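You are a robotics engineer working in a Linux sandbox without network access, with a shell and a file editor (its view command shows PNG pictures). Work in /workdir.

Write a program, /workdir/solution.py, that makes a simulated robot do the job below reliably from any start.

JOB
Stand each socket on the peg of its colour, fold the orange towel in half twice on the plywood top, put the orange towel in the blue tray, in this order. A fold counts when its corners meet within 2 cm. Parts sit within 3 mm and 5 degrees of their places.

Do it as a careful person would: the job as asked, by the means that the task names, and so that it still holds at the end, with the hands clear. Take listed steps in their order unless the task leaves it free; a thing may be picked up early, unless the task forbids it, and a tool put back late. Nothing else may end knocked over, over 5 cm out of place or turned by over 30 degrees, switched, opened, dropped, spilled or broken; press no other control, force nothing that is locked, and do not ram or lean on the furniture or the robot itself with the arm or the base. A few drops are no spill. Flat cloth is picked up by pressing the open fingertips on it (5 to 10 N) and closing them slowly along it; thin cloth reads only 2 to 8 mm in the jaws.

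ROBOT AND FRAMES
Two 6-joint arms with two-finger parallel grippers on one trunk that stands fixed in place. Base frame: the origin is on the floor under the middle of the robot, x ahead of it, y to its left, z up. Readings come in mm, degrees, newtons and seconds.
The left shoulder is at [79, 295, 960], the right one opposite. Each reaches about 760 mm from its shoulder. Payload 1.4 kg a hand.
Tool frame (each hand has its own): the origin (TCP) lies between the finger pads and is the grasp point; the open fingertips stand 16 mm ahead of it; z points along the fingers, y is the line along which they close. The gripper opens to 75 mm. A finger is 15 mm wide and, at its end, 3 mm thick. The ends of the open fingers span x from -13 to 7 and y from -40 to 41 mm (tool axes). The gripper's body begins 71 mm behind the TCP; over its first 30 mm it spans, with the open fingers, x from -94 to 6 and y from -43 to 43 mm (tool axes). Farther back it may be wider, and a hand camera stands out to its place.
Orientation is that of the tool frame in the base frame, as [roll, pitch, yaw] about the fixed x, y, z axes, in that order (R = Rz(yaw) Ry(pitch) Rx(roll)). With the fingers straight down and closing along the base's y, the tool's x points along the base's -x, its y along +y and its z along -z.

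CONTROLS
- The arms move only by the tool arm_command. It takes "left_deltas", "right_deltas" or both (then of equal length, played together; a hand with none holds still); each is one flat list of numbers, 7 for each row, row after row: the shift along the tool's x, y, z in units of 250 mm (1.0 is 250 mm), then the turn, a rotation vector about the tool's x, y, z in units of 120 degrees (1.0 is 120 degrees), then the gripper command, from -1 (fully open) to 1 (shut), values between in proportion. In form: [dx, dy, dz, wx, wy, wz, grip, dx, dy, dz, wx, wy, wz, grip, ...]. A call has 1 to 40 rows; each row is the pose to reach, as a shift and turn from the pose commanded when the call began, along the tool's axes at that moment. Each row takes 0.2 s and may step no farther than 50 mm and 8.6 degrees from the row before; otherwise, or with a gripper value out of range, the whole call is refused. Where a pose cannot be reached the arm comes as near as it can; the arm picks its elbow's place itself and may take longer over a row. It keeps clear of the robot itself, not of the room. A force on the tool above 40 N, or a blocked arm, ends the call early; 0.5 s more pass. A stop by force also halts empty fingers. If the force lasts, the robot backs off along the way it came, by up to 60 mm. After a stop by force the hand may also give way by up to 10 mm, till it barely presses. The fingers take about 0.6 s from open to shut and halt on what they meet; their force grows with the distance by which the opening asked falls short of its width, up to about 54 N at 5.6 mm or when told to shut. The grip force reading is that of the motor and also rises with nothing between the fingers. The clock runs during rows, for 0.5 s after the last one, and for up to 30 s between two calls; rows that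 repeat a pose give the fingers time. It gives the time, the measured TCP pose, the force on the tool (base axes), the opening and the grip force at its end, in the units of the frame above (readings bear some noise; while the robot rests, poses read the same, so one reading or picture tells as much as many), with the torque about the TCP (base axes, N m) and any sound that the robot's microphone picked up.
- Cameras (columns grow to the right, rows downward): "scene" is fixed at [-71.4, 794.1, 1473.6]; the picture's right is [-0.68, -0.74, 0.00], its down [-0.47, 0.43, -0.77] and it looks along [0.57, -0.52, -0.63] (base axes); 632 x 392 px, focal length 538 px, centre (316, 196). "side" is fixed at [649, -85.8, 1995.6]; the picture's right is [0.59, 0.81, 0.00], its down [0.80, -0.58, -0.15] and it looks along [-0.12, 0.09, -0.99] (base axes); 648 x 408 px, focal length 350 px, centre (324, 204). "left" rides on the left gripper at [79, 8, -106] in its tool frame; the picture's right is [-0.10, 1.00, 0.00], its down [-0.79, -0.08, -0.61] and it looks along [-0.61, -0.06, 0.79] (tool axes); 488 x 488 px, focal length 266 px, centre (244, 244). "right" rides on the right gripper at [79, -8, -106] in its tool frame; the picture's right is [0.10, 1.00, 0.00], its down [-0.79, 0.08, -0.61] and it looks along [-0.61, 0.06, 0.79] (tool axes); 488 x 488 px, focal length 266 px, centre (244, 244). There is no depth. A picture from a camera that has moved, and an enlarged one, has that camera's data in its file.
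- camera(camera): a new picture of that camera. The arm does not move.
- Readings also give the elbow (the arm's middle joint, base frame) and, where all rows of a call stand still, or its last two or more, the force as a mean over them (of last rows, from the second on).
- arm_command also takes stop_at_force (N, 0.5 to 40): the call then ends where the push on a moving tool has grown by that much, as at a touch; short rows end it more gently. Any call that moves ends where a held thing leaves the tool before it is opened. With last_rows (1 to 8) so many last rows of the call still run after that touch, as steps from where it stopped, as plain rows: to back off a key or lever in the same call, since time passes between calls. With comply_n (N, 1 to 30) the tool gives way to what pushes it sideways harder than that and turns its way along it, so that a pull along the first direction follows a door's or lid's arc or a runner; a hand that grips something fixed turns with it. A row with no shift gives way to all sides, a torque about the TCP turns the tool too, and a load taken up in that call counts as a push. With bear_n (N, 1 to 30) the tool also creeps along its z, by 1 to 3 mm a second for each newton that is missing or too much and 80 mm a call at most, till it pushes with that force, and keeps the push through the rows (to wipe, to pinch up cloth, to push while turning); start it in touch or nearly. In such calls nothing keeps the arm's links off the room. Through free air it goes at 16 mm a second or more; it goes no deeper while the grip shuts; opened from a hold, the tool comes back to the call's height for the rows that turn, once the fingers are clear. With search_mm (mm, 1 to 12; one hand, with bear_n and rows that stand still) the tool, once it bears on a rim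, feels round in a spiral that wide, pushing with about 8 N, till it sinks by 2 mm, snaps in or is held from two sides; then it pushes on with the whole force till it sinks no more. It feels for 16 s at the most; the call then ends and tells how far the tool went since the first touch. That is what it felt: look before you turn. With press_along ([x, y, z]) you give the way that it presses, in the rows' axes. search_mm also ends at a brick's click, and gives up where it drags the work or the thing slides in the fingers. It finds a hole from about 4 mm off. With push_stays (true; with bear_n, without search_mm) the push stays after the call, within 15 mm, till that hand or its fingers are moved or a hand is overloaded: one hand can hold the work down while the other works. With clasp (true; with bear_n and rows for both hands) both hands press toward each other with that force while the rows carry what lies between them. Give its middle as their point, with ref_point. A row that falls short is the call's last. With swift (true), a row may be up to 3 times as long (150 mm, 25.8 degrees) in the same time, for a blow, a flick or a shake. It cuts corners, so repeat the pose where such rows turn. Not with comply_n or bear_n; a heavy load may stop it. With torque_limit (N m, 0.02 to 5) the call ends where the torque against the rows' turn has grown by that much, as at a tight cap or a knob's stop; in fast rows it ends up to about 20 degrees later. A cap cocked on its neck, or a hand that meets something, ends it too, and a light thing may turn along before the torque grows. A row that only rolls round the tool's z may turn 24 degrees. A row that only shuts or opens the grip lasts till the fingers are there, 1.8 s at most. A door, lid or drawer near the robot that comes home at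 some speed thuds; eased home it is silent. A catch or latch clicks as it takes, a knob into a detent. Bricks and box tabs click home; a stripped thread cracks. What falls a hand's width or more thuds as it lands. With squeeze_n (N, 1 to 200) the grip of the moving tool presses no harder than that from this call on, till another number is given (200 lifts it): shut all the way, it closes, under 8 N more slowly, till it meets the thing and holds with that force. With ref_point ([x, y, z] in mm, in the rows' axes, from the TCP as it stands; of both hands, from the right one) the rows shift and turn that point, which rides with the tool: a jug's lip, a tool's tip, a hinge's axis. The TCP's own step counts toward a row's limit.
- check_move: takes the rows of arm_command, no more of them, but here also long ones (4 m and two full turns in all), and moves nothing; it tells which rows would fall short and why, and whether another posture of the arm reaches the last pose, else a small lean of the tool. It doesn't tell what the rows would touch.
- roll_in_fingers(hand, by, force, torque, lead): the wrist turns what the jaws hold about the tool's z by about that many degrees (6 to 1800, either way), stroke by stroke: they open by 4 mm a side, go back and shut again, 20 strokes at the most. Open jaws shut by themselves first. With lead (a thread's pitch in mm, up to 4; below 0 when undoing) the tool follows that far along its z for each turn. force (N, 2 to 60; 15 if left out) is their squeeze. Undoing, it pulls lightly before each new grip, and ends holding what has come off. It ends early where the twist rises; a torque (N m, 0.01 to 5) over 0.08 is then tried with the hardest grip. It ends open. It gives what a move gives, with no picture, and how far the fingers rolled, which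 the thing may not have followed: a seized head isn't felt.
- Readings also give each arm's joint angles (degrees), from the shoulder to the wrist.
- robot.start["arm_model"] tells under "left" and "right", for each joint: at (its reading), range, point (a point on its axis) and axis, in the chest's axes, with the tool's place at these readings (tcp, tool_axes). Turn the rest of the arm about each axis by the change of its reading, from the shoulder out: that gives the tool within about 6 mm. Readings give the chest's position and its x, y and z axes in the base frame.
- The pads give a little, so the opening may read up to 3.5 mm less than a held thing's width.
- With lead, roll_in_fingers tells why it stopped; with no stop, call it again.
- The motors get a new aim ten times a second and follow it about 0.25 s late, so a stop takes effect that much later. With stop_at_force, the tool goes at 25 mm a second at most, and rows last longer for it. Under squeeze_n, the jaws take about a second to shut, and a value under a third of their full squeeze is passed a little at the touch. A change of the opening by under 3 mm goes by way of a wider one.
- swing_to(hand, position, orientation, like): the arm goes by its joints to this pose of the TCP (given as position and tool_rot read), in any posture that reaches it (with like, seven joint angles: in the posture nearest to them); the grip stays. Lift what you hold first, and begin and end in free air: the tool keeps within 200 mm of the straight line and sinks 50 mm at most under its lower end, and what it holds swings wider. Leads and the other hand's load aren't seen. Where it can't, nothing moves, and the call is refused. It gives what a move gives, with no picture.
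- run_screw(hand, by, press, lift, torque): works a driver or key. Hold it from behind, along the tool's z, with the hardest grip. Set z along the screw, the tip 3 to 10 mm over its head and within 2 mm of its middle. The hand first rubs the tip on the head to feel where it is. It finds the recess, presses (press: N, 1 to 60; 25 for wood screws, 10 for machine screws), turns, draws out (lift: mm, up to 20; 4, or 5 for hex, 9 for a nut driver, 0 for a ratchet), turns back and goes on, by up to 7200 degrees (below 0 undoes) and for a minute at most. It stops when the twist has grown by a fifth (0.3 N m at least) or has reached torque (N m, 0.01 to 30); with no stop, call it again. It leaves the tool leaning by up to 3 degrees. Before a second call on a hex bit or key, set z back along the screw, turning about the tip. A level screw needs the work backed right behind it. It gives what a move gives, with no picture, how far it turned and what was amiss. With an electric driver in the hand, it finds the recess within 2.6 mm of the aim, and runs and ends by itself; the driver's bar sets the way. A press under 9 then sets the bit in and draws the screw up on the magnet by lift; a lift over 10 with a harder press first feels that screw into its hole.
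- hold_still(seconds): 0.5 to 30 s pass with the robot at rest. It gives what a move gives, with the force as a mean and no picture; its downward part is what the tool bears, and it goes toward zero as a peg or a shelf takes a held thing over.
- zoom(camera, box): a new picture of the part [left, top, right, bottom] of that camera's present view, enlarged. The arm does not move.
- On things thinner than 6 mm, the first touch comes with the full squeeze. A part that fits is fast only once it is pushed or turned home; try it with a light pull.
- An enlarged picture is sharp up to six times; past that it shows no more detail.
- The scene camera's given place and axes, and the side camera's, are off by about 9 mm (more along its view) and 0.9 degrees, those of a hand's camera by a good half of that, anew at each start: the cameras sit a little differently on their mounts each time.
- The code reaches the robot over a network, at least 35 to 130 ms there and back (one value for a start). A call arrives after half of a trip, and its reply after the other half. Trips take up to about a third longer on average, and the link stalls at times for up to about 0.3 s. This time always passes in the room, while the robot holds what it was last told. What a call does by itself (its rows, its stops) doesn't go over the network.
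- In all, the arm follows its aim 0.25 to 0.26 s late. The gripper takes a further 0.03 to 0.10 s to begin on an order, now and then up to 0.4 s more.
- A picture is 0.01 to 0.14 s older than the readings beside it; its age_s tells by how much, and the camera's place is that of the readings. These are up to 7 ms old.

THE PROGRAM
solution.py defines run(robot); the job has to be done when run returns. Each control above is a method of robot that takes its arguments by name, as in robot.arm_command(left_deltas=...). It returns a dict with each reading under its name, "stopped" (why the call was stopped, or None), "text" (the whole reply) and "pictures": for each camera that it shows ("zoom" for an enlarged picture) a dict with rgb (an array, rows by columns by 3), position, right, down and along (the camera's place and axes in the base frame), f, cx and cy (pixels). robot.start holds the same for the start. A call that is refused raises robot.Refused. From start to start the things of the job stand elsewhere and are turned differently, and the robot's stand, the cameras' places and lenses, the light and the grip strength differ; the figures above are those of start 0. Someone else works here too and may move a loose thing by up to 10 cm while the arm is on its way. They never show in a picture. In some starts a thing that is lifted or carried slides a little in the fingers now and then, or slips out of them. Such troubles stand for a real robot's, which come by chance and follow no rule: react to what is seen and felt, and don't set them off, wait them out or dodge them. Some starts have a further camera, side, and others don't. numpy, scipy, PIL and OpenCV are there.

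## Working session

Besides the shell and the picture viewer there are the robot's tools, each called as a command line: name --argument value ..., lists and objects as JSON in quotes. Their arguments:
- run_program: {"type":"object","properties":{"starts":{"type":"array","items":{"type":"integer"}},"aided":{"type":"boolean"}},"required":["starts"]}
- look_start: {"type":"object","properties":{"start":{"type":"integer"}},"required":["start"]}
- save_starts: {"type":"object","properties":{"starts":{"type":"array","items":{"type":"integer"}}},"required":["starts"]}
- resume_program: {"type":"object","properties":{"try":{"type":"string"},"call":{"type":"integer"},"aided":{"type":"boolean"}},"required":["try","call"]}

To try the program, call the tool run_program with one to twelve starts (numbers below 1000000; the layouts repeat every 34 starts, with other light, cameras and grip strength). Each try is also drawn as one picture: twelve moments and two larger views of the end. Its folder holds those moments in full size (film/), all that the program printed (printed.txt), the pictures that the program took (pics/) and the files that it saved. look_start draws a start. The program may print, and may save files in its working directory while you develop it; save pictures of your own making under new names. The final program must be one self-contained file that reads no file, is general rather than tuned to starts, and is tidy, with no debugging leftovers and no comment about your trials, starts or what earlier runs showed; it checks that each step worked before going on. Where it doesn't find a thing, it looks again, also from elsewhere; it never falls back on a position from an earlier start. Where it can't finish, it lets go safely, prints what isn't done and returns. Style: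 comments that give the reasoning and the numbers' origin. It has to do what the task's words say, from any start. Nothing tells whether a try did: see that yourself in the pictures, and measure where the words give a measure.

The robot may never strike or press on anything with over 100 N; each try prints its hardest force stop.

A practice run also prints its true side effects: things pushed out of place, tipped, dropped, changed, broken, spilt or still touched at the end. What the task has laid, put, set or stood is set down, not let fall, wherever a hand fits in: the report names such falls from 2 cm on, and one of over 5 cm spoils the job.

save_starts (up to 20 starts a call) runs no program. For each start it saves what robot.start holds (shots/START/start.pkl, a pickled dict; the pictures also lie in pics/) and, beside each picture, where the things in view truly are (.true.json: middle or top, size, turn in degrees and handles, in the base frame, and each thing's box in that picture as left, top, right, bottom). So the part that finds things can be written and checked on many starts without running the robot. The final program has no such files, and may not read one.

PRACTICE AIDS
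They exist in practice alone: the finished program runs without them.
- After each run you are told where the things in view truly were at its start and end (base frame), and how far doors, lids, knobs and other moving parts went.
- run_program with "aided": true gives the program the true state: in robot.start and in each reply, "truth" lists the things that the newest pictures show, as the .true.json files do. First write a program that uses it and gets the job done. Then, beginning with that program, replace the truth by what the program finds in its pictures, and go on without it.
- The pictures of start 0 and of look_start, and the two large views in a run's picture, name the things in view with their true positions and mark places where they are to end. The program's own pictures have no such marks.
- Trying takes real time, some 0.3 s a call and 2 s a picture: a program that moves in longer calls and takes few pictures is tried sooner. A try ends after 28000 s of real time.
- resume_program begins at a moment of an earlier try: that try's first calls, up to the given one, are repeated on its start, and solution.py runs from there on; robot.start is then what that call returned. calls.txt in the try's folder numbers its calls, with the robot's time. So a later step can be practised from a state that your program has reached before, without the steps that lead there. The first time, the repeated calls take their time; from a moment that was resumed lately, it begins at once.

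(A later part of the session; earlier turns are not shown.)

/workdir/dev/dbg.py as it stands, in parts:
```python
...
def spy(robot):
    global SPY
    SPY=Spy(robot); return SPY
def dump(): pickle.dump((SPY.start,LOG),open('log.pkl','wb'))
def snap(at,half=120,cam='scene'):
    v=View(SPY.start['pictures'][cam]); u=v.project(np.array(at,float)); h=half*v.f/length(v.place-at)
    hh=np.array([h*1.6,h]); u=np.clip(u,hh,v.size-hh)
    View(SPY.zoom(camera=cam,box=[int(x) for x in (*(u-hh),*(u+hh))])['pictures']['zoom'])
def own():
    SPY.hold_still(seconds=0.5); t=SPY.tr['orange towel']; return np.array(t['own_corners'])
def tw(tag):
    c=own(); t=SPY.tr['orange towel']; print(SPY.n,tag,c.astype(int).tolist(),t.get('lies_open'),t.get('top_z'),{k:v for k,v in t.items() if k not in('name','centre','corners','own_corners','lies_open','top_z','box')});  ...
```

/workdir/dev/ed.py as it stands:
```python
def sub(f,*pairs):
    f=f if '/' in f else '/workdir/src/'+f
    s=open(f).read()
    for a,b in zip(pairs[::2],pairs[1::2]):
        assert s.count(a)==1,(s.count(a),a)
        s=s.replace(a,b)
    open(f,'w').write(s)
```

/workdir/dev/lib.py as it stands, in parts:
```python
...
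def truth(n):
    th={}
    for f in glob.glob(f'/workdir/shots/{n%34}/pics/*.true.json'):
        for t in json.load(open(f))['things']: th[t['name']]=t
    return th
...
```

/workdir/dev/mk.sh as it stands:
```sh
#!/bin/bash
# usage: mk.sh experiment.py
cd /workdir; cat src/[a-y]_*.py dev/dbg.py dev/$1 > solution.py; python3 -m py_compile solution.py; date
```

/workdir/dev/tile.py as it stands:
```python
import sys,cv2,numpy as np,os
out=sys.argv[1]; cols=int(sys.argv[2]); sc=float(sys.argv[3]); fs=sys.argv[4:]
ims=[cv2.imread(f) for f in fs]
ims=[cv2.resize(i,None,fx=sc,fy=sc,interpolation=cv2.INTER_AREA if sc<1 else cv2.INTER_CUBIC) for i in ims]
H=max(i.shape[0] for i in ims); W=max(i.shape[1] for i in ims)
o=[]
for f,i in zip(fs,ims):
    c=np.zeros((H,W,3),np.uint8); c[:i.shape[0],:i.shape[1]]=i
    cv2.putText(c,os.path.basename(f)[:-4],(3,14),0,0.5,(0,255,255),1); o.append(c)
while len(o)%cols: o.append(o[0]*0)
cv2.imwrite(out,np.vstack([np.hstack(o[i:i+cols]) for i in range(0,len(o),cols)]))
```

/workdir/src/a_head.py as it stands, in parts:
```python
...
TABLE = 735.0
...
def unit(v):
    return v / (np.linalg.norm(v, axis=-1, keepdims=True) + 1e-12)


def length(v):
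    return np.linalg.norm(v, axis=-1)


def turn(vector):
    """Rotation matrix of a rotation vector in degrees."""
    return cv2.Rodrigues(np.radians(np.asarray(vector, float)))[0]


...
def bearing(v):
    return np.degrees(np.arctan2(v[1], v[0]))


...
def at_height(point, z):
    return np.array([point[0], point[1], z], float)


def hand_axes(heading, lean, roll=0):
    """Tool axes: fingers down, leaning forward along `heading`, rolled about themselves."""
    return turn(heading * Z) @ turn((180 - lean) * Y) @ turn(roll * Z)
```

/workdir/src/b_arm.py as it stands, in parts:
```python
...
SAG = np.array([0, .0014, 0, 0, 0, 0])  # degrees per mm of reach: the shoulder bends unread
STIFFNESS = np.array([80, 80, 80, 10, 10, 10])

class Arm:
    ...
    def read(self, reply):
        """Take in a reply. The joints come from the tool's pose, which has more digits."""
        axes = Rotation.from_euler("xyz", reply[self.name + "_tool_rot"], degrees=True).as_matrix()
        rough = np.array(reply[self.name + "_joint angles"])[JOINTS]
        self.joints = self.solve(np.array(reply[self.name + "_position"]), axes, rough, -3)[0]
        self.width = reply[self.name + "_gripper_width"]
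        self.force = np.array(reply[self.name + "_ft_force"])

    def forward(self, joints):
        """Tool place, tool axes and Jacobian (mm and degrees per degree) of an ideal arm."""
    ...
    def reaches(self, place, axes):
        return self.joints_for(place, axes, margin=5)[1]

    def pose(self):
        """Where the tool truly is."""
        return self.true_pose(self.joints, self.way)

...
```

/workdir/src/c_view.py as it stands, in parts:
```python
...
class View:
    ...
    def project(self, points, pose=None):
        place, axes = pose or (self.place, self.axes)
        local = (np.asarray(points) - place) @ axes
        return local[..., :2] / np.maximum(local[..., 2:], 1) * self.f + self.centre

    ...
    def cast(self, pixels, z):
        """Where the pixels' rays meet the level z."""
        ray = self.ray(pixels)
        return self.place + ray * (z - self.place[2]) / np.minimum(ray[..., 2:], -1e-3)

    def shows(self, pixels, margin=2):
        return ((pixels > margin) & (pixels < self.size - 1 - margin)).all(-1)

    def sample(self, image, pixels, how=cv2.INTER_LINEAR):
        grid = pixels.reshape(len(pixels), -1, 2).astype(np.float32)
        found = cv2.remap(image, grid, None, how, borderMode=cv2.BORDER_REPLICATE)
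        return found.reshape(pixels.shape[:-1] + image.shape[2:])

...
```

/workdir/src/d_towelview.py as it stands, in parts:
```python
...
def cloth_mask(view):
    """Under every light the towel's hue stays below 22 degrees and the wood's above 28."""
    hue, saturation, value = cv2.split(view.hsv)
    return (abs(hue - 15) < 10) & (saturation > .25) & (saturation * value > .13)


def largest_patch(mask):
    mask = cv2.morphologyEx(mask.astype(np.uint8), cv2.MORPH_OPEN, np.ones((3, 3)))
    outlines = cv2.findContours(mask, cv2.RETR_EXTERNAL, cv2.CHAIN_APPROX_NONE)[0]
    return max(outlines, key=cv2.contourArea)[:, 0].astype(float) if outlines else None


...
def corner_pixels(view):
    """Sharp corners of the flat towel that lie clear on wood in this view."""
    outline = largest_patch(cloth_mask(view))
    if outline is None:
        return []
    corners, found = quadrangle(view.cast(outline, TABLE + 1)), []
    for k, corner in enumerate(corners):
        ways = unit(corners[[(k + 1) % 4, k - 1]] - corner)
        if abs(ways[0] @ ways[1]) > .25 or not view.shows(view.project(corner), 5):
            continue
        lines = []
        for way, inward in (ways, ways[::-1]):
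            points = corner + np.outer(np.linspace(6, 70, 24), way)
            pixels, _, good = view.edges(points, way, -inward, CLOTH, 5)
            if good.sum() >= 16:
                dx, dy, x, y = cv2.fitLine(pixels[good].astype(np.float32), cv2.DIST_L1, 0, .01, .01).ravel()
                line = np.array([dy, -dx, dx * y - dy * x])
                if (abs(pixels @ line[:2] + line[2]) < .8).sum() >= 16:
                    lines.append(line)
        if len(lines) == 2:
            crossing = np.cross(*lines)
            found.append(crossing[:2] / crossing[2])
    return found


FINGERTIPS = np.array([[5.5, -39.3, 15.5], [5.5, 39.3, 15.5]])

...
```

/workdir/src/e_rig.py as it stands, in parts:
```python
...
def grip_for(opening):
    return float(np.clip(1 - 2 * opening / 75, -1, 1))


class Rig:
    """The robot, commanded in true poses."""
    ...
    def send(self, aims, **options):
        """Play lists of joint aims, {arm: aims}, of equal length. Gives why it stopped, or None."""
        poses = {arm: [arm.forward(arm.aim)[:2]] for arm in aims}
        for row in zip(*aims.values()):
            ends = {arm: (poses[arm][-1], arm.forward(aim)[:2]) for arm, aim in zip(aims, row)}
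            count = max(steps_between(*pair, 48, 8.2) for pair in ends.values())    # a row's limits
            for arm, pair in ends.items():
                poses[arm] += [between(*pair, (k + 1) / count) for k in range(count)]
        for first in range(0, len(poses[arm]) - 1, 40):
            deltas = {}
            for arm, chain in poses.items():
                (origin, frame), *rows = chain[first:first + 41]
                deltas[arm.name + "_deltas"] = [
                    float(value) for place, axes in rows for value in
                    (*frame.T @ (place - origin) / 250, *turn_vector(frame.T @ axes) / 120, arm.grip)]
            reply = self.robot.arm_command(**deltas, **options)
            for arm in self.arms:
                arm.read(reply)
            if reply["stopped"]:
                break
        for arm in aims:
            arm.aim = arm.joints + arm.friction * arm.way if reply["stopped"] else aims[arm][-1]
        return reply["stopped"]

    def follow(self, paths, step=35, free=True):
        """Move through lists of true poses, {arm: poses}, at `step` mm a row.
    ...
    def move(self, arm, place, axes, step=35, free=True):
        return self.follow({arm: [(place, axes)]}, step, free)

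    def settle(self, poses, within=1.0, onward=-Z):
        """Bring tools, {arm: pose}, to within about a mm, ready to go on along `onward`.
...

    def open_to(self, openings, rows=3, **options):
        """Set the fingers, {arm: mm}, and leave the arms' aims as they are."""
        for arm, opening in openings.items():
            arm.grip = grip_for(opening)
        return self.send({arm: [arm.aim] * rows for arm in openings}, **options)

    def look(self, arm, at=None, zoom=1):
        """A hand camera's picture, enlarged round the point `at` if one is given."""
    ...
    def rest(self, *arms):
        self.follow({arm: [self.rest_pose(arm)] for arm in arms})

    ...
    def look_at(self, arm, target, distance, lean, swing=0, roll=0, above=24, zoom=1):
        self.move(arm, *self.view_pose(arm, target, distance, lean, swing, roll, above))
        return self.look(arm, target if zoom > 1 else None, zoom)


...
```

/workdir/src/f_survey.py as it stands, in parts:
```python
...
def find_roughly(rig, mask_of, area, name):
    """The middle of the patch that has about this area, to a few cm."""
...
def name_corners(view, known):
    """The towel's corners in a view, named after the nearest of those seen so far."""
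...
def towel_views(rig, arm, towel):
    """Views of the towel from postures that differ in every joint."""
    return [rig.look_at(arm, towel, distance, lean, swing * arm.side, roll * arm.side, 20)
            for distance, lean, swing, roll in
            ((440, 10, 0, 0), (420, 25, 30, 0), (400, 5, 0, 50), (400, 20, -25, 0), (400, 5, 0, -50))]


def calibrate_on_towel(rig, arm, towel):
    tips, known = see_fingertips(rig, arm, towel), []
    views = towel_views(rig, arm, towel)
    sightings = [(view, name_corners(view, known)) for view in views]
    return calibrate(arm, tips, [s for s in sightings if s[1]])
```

View /workdir/view/a.png

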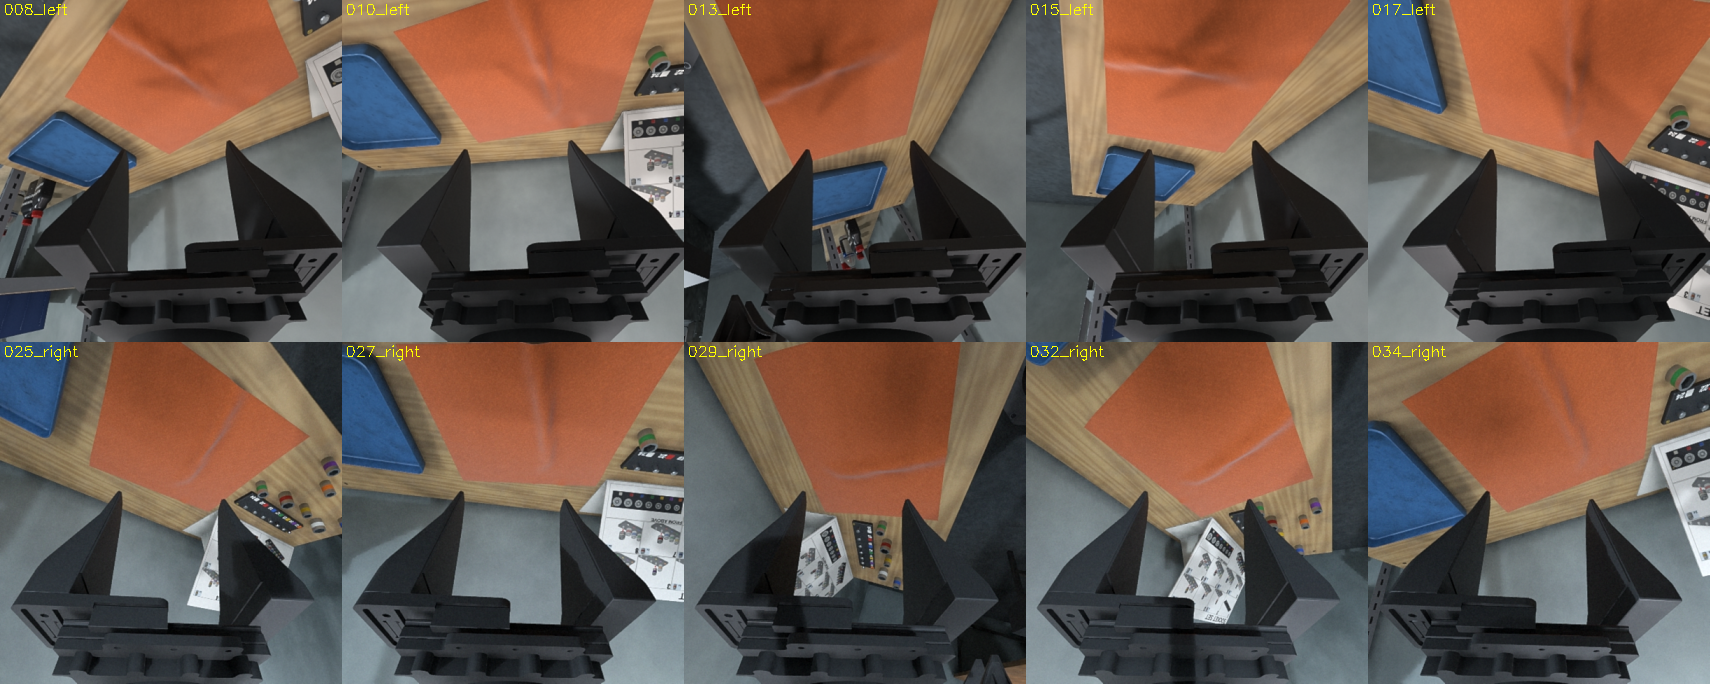

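```bash
cd /workdir && cat > /tmp/ed1.py <<'E'
exec(open('/workdir/dev/ed.py').read())
sub('b_arm.py','STIFFNESS = np.array([80, 80, 80, 10, 10, 10])','STIFFNESS = np.array([1.4, 1.4, 1.4, .6, .18, .18])     # N m per degree off the aim')
sub('e_rig.py','''    def open_to(self''','''    def press(self, arms, newtons):
        """Bear down where the tools stand.

        A deeper aim would make the soft wrist skid. Instead each joint is aimed off by
        just the angle at which its spring gives its share of the force.
        """
        aims = {}
        for arm in arms:
            torque = -newtons * np.degrees(arm.forward(arm.joints)[2][2]) / 1000
            arm.way = np.clip(torque / STIFFNESS / arm.friction, -1, 1)
            aim = arm.joints + torque / STIFFNESS + arm.friction * arm.way
            aims[arm] = [(arm.aim + aim) / 2, aim, aim]
        self.send(aims)

    def open_to(self''')
sub('f_survey.py','''    return [rig.look_at(arm, towel, distance, lean, swing * arm.side, roll * arm.side, 20)
            for distance, lean, swing, roll in
            ((440, 10, 0, 0), (420, 25, 30, 0), (400, 5, 0, 50), (400, 20, -25, 0), (400, 5, 0, -50))]
''','''    return [rig.look_at(arm, towel, distance, lean, swing * arm.side, roll * arm.side, 20)
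            for distance, lean, swing, roll in ((400, 20, -25, 0), (420, 25, 30, 0), (440, 0, 0, 0))]
''','''    sightings = [(view, name_corners(view, known)) for view in views]
''','''    near = towel + [-150, 170 * arm.side, 0]
    for distance, lean, roll in ((330, 0, 0), (220, 25, 0), (220, 0, -50), (210, 0, 70)):
        views.append(rig.look_at(arm, near, distance, lean, 0, roll * arm.side))
    sightings = [(view, name_corners(view, known)) for view in views]
    print([len(s[1]) for s in sightings])
''')
sub('d_towelview.py','''FINGERTIPS = ''','''def corner_near(view, guess, outward, reach=50):
    """The towel's farthest point along `outward` within `reach` of `guess`, or None if
    that point is not backed by bare wood and so may be only where the view ends."""
    mask = cv2.morphologyEx(cloth_mask(view).astype(np.uint8), cv2.MORPH_OPEN, np.ones((2, 2)))
    places = view.cast(np.argwhere(mask)[:, ::-1], guess[2])
    places = places[length(places - guess) < reach]
    if len(places) < 30:
        return None
    corner = places[np.argmax(places @ outward)]
    around = view.project([corner + 7 * turn(angle * Z) @ outward for angle in range(-90, 91, 20)])
    hue, saturation, _ = view.sample(view.hsv, around, cv2.INTER_NEAREST).T
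    return corner if np.mean(view.shows(around) & (abs(hue - 38) < 14) & (saturation > .15)) > .75 else None


FINGERTIPS = ''')
E
python3 /tmp/ed1.py; cat > dev/e5.py <<'E'
TIP=np.array([2,0,16.])
def lean_for(arm,tip,axes):
    side=np.cross(unit(at_height(tip-arm.base,0)),Z)
    for lean in range(0,50,4):
        R=turn(lean*side)@axes
        if arm.reaches(tip-R@TIP,R): break
    return tip-R@TIP,R
def run(robot):
    rig=Rig(spy(robot))
    try:
        rig.rest(*rig.arms)
        towel=find_roughly(rig,cloth_mask,117000,'towel')
        C=tw('start'); var=int(C[0,0]+C[0,1])//1%3
        var={400:0}.get(int(C[0,0]),var)
        for arm in rig.arms:
            _,pl,m=calibrate_on_towel(rig,arm,towel); P=np.array([p for k,p in pl.items() if k[0]=='corner'])
            print(arm.errors.round(1).tolist(),round(m,2),[(p-C[length(C-p).argmin()])[:2].round().tolist() for p in P]); rig.rest(arm)
        C=tw('start'); print('variant',var)
        u=unit(C[2]-C[1]); v=np.cross(Z,u)
        opening,inset,roll=[(30,9,0),(25,17,90),(25,8,90)][var]
        tips={};R={}
        for arm,c in zip(rig.arms,C):
            R[arm]=hand_axes(bearing(u),0,roll*arm.side); arm.grip=grip_for(opening)
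        rig.follow({arm:[(c+90*Z-30*arm.side*v+25*u,R[arm])] for arm,c in zip(rig.arms,C)})
        for arm,c in zip(rig.arms,C):
            s=corner_near(rig.look(arm),c,unit(arm.side*v-u)); print('corner',None if s is None else s-c)
            tips[arm]=at_height((c if s is None else s)-28*arm.side*v+inset*u,TABLE)
        def at(h,d=0*Z): return {arm:(tips[arm]+h*Z+d-R[arm]@TIP,R[arm]) for arm in rig.arms}
        rig.follow({a:[p] for a,p in at(14).items()},20); rig.settle(at(10))
        rig.follow({a:[p] for a,p in at(-4).items()},5,False)
        for arm in rig.arms: print('touch',arm.pose()[0]-at(0)[arm][0],arm.force)
        rig.press(rig.arms,7)
        for arm in rig.arms: print('press',arm.pose()[0]-at(0)[arm][0],arm.force); rig.look(arm,tips[arm],2)
        rig.open_to({a:opening/2 for a in rig.arms},1); rig.open_to({a:0 for a in rig.arms},2)
        for arm in rig.arms: print('shut',arm.width,arm.pose()[0]-at(0)[arm][0],arm.force); rig.look(arm,tips[arm],2)
        tw('pinched')
        rig.follow({a:[p,at(130,-20*u)[a]] for a,p in at(20).items()},15)
        F=tw('lifted'); snap(C.mean(0),200)
        for arm in rig.arms: print('w',arm.width); rig.look(arm)
        back=inset+(opening/2 if roll else 0)
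        u2=np.cross(unit(F[3]-F[2]),Z); ends={}
        for arm,c,f in zip(rig.arms,C,F[[3,2]]):
            off=tips[arm]-at_height(c-28*arm.side*v+inset*u,TABLE)
            ends[arm]=at_height(f+off-28*arm.side*np.cross(Z,u2)-back*u2,TABLE)
        rig.follow({a:[lean_for(a,ends[a]-d*u2+h*Z,R[a]) for d,h in ((140,125),(50,62))] for a in rig.arms},15)
        tw('over'); snap(C.mean(0),200)
        for arm in rig.arms: rig.look(arm)
        rig.follow({a:[lean_for(a,ends[a]-d*u2+h*Z,R[a]) for d,h in ((10,25),(0,8))] for a in rig.arms},10)
        tw('laid'); snap(C.mean(0),200)
        for arm in rig.arms: rig.look(arm)
        rig.open_to({a:25 for a in rig.arms},2)
        for arm in rig.arms: rig.look(arm)
        rig.follow({a:[lean_for(a,ends[a]-d*u2+h*Z,R[a]) for d,h in ((-20,25),(-20,90))] for a in rig.arms},15)
        tw('free')
        for arm in rig.arms: rig.look(arm)
        rig.rest(*rig.arms); tw('end'); snap(C.mean(0),150)
    finally: dump()
E
dev/mk.sh e5.py; python3 - <<'E'
exec(open('/workdir/dev/lib.py').read())
for n in range(34):
    t=truth(n); C=np.array(t['orange towel']['own_corners']); print(n,t['plywood top']['top'][:2],int(C[0,0]),{400:0}.get(int(C[0,0]),int(C[0,0]+C[0,1])%3),end=' | ')
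E
```

```text
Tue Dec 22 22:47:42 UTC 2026
0 [580.0, -20.0] 350 2 | 1 [630.0, 30.0] 400 0 | 2 [630.0, 30.0] 383 0 | 3 [530.0, -20.0] 300 0 | 4 [630.0, 30.0] 400 0 | 5 [580.0, -20.0] 350 2 | 6 [630.0, -70.0] 400 0 | 7 [580.0, -120.0] 350 1 | 8 [580.0, -20.0] 350 2 | 9 [530.0, 80.0] 300 1 | 10 [580.0, -20.0] 350 2 | 11 [480.0, 30.0] 250 0 | 12 [580.0, -20.0] 350 2 | 13 [530.0, -120.0] 300 2 | 14 [580.0, -70.0] 350 0 | 15 [580.0, -70.0] 350 0 | 16 [530.0, -20.0] 300 0 | 17 [580.0, 30.0] 350 1 | 18 [530.0, 30.0] 300 2 | 19 [480.0, -20.0] 250 1 | 20 [480.0, -20.0] 250 1 | 21 [580.0, 30.0] 350 1 | 22 [530.0, -70.0] 300 1 | 23 [530.0, 30.0] 300 2 | 24 [580.0, -70.0] 350 0 | 25 [480.0, 30.0] 250 0 | 26 [580.0, -70.0] 350 0 | 27 [630.0, -70.0] 400 0 | 28 [580.0, -120.0] 350 1 | 29 [480.0, -20.0] 250 1 | 30 [630.0, -70.0] 400 0 | 31 [580.0, -120.0] 350 1 | 32 [530.0, -20.0] 300 0 | 33 [580.0, 30.0] 350 1 | 
```

run_program --starts '[3,22,18]' --aided true

```text
start 3: the program ran to its end; ended at 92 s after 81 calls; force stops 0; side effects: none; picture: runs/007_start3/film.png
truly, at the start (base frame, mm): orange banded socket middle [325.0, 280.0, 754.0], turned -61.0 degrees; purple banded socket middle [420.0, 410.0, 754.0], turned 162.0 degrees; yellow banded socket middle [353.0, 348.0, 754.0], turned -1.0 degrees; green banded socket middle [430.0, 209.0, 754.0], turned -9.0 degrees; blue banded socket middle [347.0, 504.0, 754.0], turned 27.0 degrees; red banded socket middle [337.0, 167.0, 754.0], turned -95.0 degrees; white banded socket middle [443.0, 497.0, 754.0], turned 82.0 degrees; orange towel middle [480.0, -35.0, 736.0], its own corners [[300.0, 129.0, 736.0], [345.0, -238.0, 736.0], [660.0, -200.0, 736.0], [614.0, 167.0, 736.0]],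 99% lying open; plywood top top [530.0, -20.0, 735.0], turned -90.0 degrees; blue tray top [501.0, -416.0, 739.0], turned -107.0 degrees
truly, at the end (base frame, mm): orange banded socket middle [325.0, 280.0, 754.0], turned -61.0 degrees; purple banded socket middle [420.0, 410.0, 754.0], turned 162.0 degrees; yellow banded socket middle [353.0, 348.0, 754.0], turned -1.0 degrees; green banded socket middle [430.0, 209.0, 754.0], turned -9.0 degrees; blue banded socket middle [347.0, 504.0, 754.0], turned 27.0 degrees; red banded socket middle [331.0, 190.0, 754.0], turned -98.0 degrees; white banded socket middle [443.0, 497.0, 754.0], turned 82.0 degrees; orange towel middle [474.0, -41.0, 736.0], its own corners [[295.0, 120.0, 736.0], [342.0, -243.0, 736.0], [653.0, -209.0, 736.0], [608.0, 163.0, 736.0]], 100% lying open; plywood top top [530.0, -20.0, 735.0], turned -90.0 degrees; blue tray top [501.0, -416.0, 739.0], turned -107.0 degrees; blue tray middle [501.0, -416.0, 750.0], turned -107.0 degrees; socket set leaflet middle [704.0, 390.0, 868.0], turned -90.0 degrees
3 start [[300, 129, 736], [345, -238, 736], [660, -200, 736], [614, 167, 736]] 0.99 749.0 {}
[2, 1, 2, 2, 1, 0, 1]
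[0.0, 0.3, 0.3, 0.7, -0.3, 2.2, -7.5, -3.5, 2.5, -0.0, 0.1, 0.0] 0.44 [[-1.0, -8.0], [2.0, -11.0], [1.0, -3.0], [-1.0, -4.0], [-26.0, 146.0]]
[2, 2, 2, 3, 2, 2, 1]
[0.0, 0.0, 0.1, -1.6, 0.2, -3.0, -8.1, 1.3, 1.8, 0.1, -0.1, 0.0] 0.66 [[5.0, 1.0], [6.0, -1.0], [4.0, -1.0], [5.0, -2.0]]
40 start [[300, 129, 736], [345, -238, 736], [660, -200, 736], [614, 167, 736]] 0.99 749.0 {}
variant 0
corner [21.8 44.4  0. ]
corner [ 5.7 -1.2  0. ]
touch [-1.4 -0.8  0.1] [-1.8  1.3  4.3]
touch [-0.2  0.7  0.7] [ 0.7 -0.1  6.6]
press [-1.6  0.1 -0.4] [0.4 0.  8.1]
press [-0.3 -0.1  0.5] [0.9 0.9 9.5]
shut 0.0 [-1.8 -0.8 -1.6] [ 1.7 -0.6  7.6]
shut 0.0 [-1.6 -0.2  0.5] [-0.8  0.5  9.3]
56 pinched [[295, 120, 736], [341, -223, 736], [653, -210, 736], [608, 163, 736]] 0.98 739.0 {}
58 lifted [[295, 120, 736], [342, -243, 736], [653, -209, 736], [608, 163, 736]] 1.0 741.0 {}
w 0.0
w 0.0
63 over [[295, 120, 736], [342, -243, 736], [653, -209, 736], [608, 163, 736]] 1.0 741.0 {}
68 laid [[295, 120, 736], [342, -243, 736], [653, -209, 736], [608, 163, 736]] 1.0 741.0 {}
76 free [[295, 120, 736], [342, -243, 736], [653, -209, 736], [608, 163, 736]] 1.0 741.0 {}
80 end [[295, 120, 736], [342, -243, 736], [653, -209, 736], [608, 163, 736]] 1.0 741.0 {}

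start 22: the program ran to its end; ended at 91 s after 83 calls; force stops 0; side effects: none; picture: runs/007_start22/film.png
truly, at the start (base frame, mm): orange banded socket middle [360.0, 418.0, 754.0], turned -12.0 degrees; purple banded socket middle [284.0, 426.0, 754.0], turned -123.0 degrees; yellow banded socket middle [320.0, 167.0, 754.0], turned -56.0 degrees; green banded socket middle [367.0, 337.0, 754.0], turned 7.0 degrees; blue banded socket middle [351.0, 284.0, 754.0], turned -12.0 degrees; red banded socket middle [380.0, 140.0, 754.0], turned 143.0 degrees; white banded socket middle [397.0, 505.0, 754.0], turned -53.0 degrees; orange towel middle [480.0, -85.0, 736.0], its own corners [[300.0, 79.0, 736.0], [345.0, -288.0, 736.0], [660.0, -250.0, 736.0], [614.0, 117.0, 736.0]], 99% lying open; plywood top top [530.0, -70.0, 735.0], turned -90.0 degrees; blue tray top [445.0, -459.0, 739.0], turned -101.0 degrees; socket set leaflet middle [666.0, 337.0, 868.0], turned -92.0 degrees
truly, at the end (base frame, mm): orange banded socket middle [360.0, 418.0, 754.0], turned -12.0 degrees; purple banded socket middle [284.0, 426.0, 754.0], turned -123.0 degrees; yellow banded socket middle [320.0, 167.0, 754.0], turned -56.0 degrees; green banded socket middle [367.0, 337.0, 754.0], turned 7.0 degrees; blue banded socket middle [351.0, 284.0, 754.0], turned -12.0 degrees; red banded socket middle [380.0, 140.0, 754.0], turned 143.0 degrees; white banded socket middle [397.0, 505.0, 754.0], turned -53.0 degrees; orange towel middle [478.0, -85.0, 736.0], its own corners [[299.0, 79.0, 736.0], [344.0, -289.0, 736.0], [656.0, -252.0, 736.0], [610.0, 119.0, 736.0]], 99% lying open; plywood top top [530.0, -70.0, 735.0], turned -90.0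 degrees; blue tray top [445.0, -459.0, 739.0], turned -101.0 degrees; blue tray middle [445.0, -459.0, 750.0], turned -101.0 degrees; socket set leaflet middle [666.0, 337.0, 868.0], turned -92.0 degrees
4 start [[300, 79, 736], [345, -288, 736], [660, -250, 736], [614, 117, 736]] 0.99 749.0 {}
[2, 1, 2, 1, 2, 2, 0]
[0.0, -0.0, 0.3, 2.9, 1.0, -1.2, 4.5, -1.9, -4.2, -0.1, -0.1, 0.2] 0.66 [[-12.0, 3.0], [-12.0, 6.0], [-11.0, -1.0], [-12.0, 2.0]]
[2, 3, 2, 1, 2, 0, 1]
[-0.0, 0.0, 0.0, -0.5, 0.9, -0.0, -4.2, -2.6, 1.4, 0.1, 0.2, -0.1] 0.4 [[5.0, -4.0], [6.0, 0.0], [1.0, -2.0], [0.0, -7.0]]
41 start [[300, 79, 736], [345, -288, 736], [660, -250, 736], [614, 117, 736]] 0.99 749.0 {}
variant 1
corner [-11.4   0.2   0. ]
corner [-0.  -2.3  0. ]
touch [-0.   0.2  2.3] [-0.6  2.3  5.6]
touch [-0.4  0.8  0.8] [-0.6  0.9  8.6]
press [-1.5 -0.3  2. ] [ 1.6 -0.5  7.5]
press [-1.3  1.2  0.4] [ 0.5 -0.3 10.2]
  [call 54 stopped: stopped in row 1 (left hand): the held thing left the tool; the commanded pose is now the measured one]
shut 0.0 [-1.1  0.4  3.8] [-0.1 -0.2  0.4]
shut 0.0 [-2.1 -0.5  1.6] [-0.2  0.3  0.3]
58 pinched [[300, 79, 736], [345, -289, 736], [658, -252, 736], [611, 119, 736]] 1.0 748.0 {}
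60 lifted [[299, 79, 736], [344, -289, 736], [658, -252, 736], [611, 119, 736]] 1.0 748.0 {}
w 0.0
w 0.0
65 over [[299, 79, 736], [344, -289, 736], [658, -252, 736], [611, 119, 736]] 1.0 748.0 {}
70 laid [[299, 79, 736], [344, -289, 736], [658, -252, 736], [611, 120, 736]] 1.0 748.0 {}
78 free [[299, 79, 736], [344, -289, 736], [656, -252, 736], [610, 119, 736]] 0.99 749.0 {}
82 end [[299, 79, 736], [344, -289, 736], [656, -252, 736], [610, 119, 736]] 0.99 749.0 {}

start 18: the program ran to its end; ended at 100 s after 83 calls; force stops 0; side effects: none; picture: runs/007_start18/film.png
truly, at the start (base frame, mm): orange banded socket middle [429.0, 282.0, 754.0], turned 116.0 degrees; purple banded socket middle [360.0, 333.0, 754.0], turned 176.0 degrees; yellow banded socket middle [304.0, 321.0, 754.0], turned -100.0 degrees; green banded socket middle [302.0, 479.0, 754.0], turned -143.0 degrees; blue banded socket middle [356.0, 289.0, 754.0], turned -77.0 degrees; red banded socket middle [378.0, 431.0, 754.0], turned -2.0 degrees; white banded socket middle [375.0, 487.0, 754.0], turned -21.0 degrees; orange towel middle [480.0, 15.0, 736.0], its own corners [[300.0, 179.0, 736.0], [345.0, -188.0, 736.0], [660.0, -150.0, 736.0], [614.0, 217.0, 736.0]], 99% lying open; plywood top top [530.0, 30.0, 735.0], turned -90.0 degrees; blue tray top [587.0, -355.0, 739.0], turned -70.0 degrees
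truly, at the end (base frame, mm): orange banded socket middle [429.0, 282.0, 754.0], turned 116.0 degrees; purple banded socket middle [360.0, 333.0, 754.0], turned 176.0 degrees; yellow banded socket middle [304.0, 321.0, 754.0], turned -100.0 degrees; green banded socket middle [302.0, 479.0, 754.0], turned -143.0 degrees; blue banded socket middle [356.0, 289.0, 754.0], turned -77.0 degrees; red banded socket middle [378.0, 431.0, 754.0], turned -2.0 degrees; white banded socket middle [375.0, 487.0, 754.0], turned -21.0 degrees; orange towel middle [534.0, -14.0, 738.0], its own corners [[404.0, 138.0, 737.0], [641.0, -154.0, 741.0], [718.0, -143.0, 736.0], [577.0, 204.0, 736.0]], 66% lying open; plywood top top [530.0, 30.0, 735.0], turned -90.0 degrees; blue tray top [587.0, -355.0, 739.0], turned -70.0 degrees; blue tray middle [587.0, -355.0, 750.0], turned -70.0 degrees; socket set leaflet middle [684.0, 435.0, 868.0], turned -90.0 degrees
4 start [[300, 179, 736], [345, -188, 736], [660, -150, 736], [614, 217, 736]] 0.99 749.0 {}
[2, 2, 2, 2, 1, 1, 0]
[0.0, 0.3, 0.3, 1.5, -1.6, -1.3, -2.8, 2.7, -3.5, -0.0, -0.0, -0.2] 0.5 [[-12.0, -8.0], [-14.0, -8.0], [-15.0, -9.0], [-11.0, -4.0]]
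[2, 3, 2, 2, 2, 1, 2]
[0.0, -0.5, 0.1, -0.4, -0.3, -6.0, 12.7, -1.6, -7.4, -0.1, -0.5, 0.1] 1.78 [[-3.0, 18.0], [-7.0, 11.0], [-18.0, 63.0], [1.0, -0.0]]
41 start [[300, 179, 736], [345, -188, 736], [660, -150, 736], [614, 217, 736]] 0.99 749.0 {}
variant 2
corner [-10.5  -4.7   0. ]
corner [-1.6 -0.5  0. ]
touch [-1.1  0.1  1.2] [ 0.6 -0.5  7. ]
touch [-0.9  0.2  2. ] [-1.6 -1.7  6.1]
press [-2.6 -0.7  1. ] [0.2 1.3 8.3]
press [-2.   0.3  1.7] [ 0.7 -0.4  8.5]
shut 0.0 [-4.1 -0.5  1.2] [0.6 0.1 9. ]
shut 4.4 [-2.  -0.2  2.2] [-0.3 -1.3 11.1]
58 pinched [[297, 178, 736], [346, -187, 739], [654, -155, 736], [608, 219, 736]] 0.99 747.0 {}
  [call 59 stopped: stopped in row 3 (left hand): the held thing left the tool; the commanded pose is now the measured one]
60 lifted [[289, 174, 736], [345, -186, 762], [651, -162, 736], [605, 211, 736]] 1.0 762.0 {}
w 0.0
w 0.8
65 over [[402, 156, 738], [572, -172, 792], [697, -149, 736], [581, 207, 736]] 0.7 792.0 {}
70 laid [[404, 137, 737], [629, -158, 758], [719, -143, 736], [577, 204, 736]] 0.65 759.0 {}
78 free [[404, 138, 737], [641, -154, 741], [718, -143, 736], [577, 204, 736]] 0.66 759.0 {}
82 end [[404, 138, 737], [641, -154, 741], [718, -143, 736], [577, 204, 736]] 0.66 759.0 {}
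```

```bash
cd /workdir && ls runs/007_start3/pics/*.png | tail -22 | xargs -n1 basename | tr '\n' ' '; for s in 3 22 18; do ls runs/007_start$s/pics/*zoom.png | sed -n 3,6p; done > /tmp/l; python3 dev/tile.py view/a.png 4 0.8 $(cat /tmp/l)
```

```text
042_right.png 044_right.png 049_left.png 050_right.png 059_zoom.png 060_zoom.png 064_zoom.png 065_zoom.png 069_zoom.png 070_left.png 071_right.png 075_zoom.png 076_left.png 077_right.png 080_zoom.png 081_left.png 082_right.png 085_left.png 086_right.png 089_left.png 090_right.png 094_zoom.png 
```

View /workdir/view/a.png

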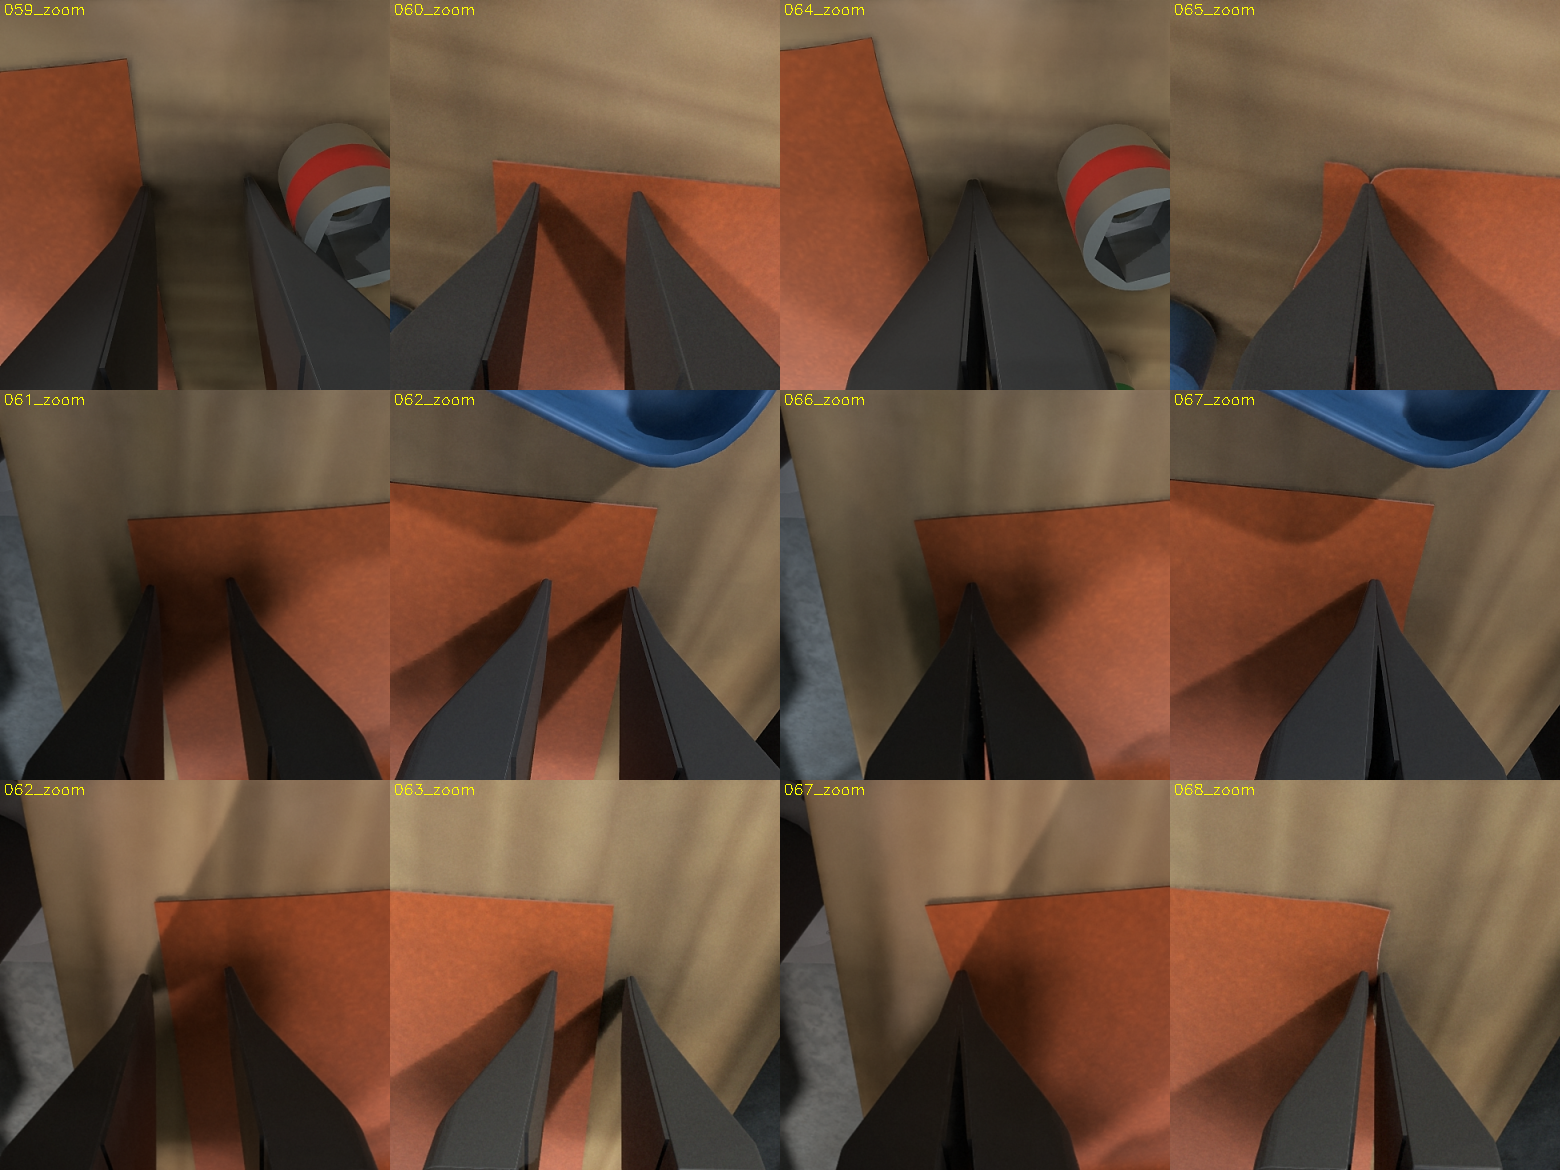

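```bash
cd /workdir && cat > /tmp/ed1.py <<'E'
exec(open('/workdir/dev/ed.py').read())
sub('e_rig.py','''            arm.aim = arm.joints + arm.friction * arm.way if reply["stopped"] else aims[arm][-1]''','''            arm.aim = arm.joints if reply["stopped"] else aims[arm][-1]''')
sub('d_towelview.py','''    mask = cv2.morphologyEx(cloth_mask(view).astype(np.uint8), cv2.MORPH_OPEN, np.ones((2, 2)))
    places = view.cast(np.argwhere(mask)[:, ::-1], guess[2])
''','''    outline = largest_patch(cloth_mask(view))
    if outline is None:
        return None
    places = view.cast(outline, guess[2])
''')
E
python3 /tmp/ed1.py; cat > dev/e6.py <<'E'
import random
TIP=np.array([4,0,16.])
def run(robot):
    rig=Rig(spy(robot)); rnd=random.Random(int(robot.start['pictures']['scene']['rgb'].sum()))
    try:
        rig.rest(*rig.arms)
        towel=find_roughly(rig,cloth_mask,117000,'towel')
        arm=rig.right
        calibrate_on_towel(rig,arm,towel)
        for k in range(10):
            C=own()
            u=unit(C[2]-C[1]); v=np.cross(Z,u); c=C[1]
            mode=rnd.choice(['along','along','across','edge']); opening=rnd.choice([28,40,55]); F=rnd.choice([4,8]); rate=rnd.choice([1.5,4])
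            lean=rnd.choice([0,25]); roll=0 if mode=='along' else 90
            inset={'along':12,'across':opening/2+6,'edge':opening/2-5}[mode]
            R=hand_axes(bearing(u)+roll,lean if roll==0 else lean*.6,0); arm.grip=grip_for(opening)
            rig.move(arm,c+90*Z+30*v+25*u,R)
            s=corner_near(rig.look(arm),c,unit(-v-u))
            tip=at_height((c if s is None else s)+(opening/2+10 if roll==0 else 28)*v+inset*u,TABLE); p=tip-R@TIP
            rig.move(arm,p+12*Z,R,25); rig.settle({arm:(p+10*Z,R)},2)
            rig.move(arm,p-2*Z,R,5,False); rig.press([arm],F); f=arm.force[2]; z=arm.pose()[0][2]-p[2]
            ws=np.r_[np.arange(opening,0,-rate),0,0]
            r=SPY.arm_command(right_deltas=[x for w in ws for x in (0,0,0,0,0,0,grip_for(w))]); arm.read(r); arm.grip=1.
            if r['stopped']: arm.aim=arm.joints
            w0=arm.width; rig.look(arm,tip,2.5)
            rig.move(arm,p+50*Z,R,12); w1=arm.width; rig.look(arm,tip+50*Z,2)
            print(mode,'op',opening,'F',F,'rate',rate,'lean',lean,'f %.0f z %.0f'%(f,z),'w',w0,w1,arm.reaches(p,R))
            rig.move(arm,p+6*Z,R,20); rig.open_to({arm:opening},1); rig.move(arm,p+50*Z,R,25)
    finally: dump()
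E
sed -i "s/if r.get('stopped'): print.*/if r.get('stopped'): print('  [%d %s]'%(s.n,r['stopped'][11:].replace('; the commanded pose is now the measured one','')))/" dev/dbg.py
dev/mk.sh e6.py
```

```text
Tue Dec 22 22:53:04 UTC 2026
```

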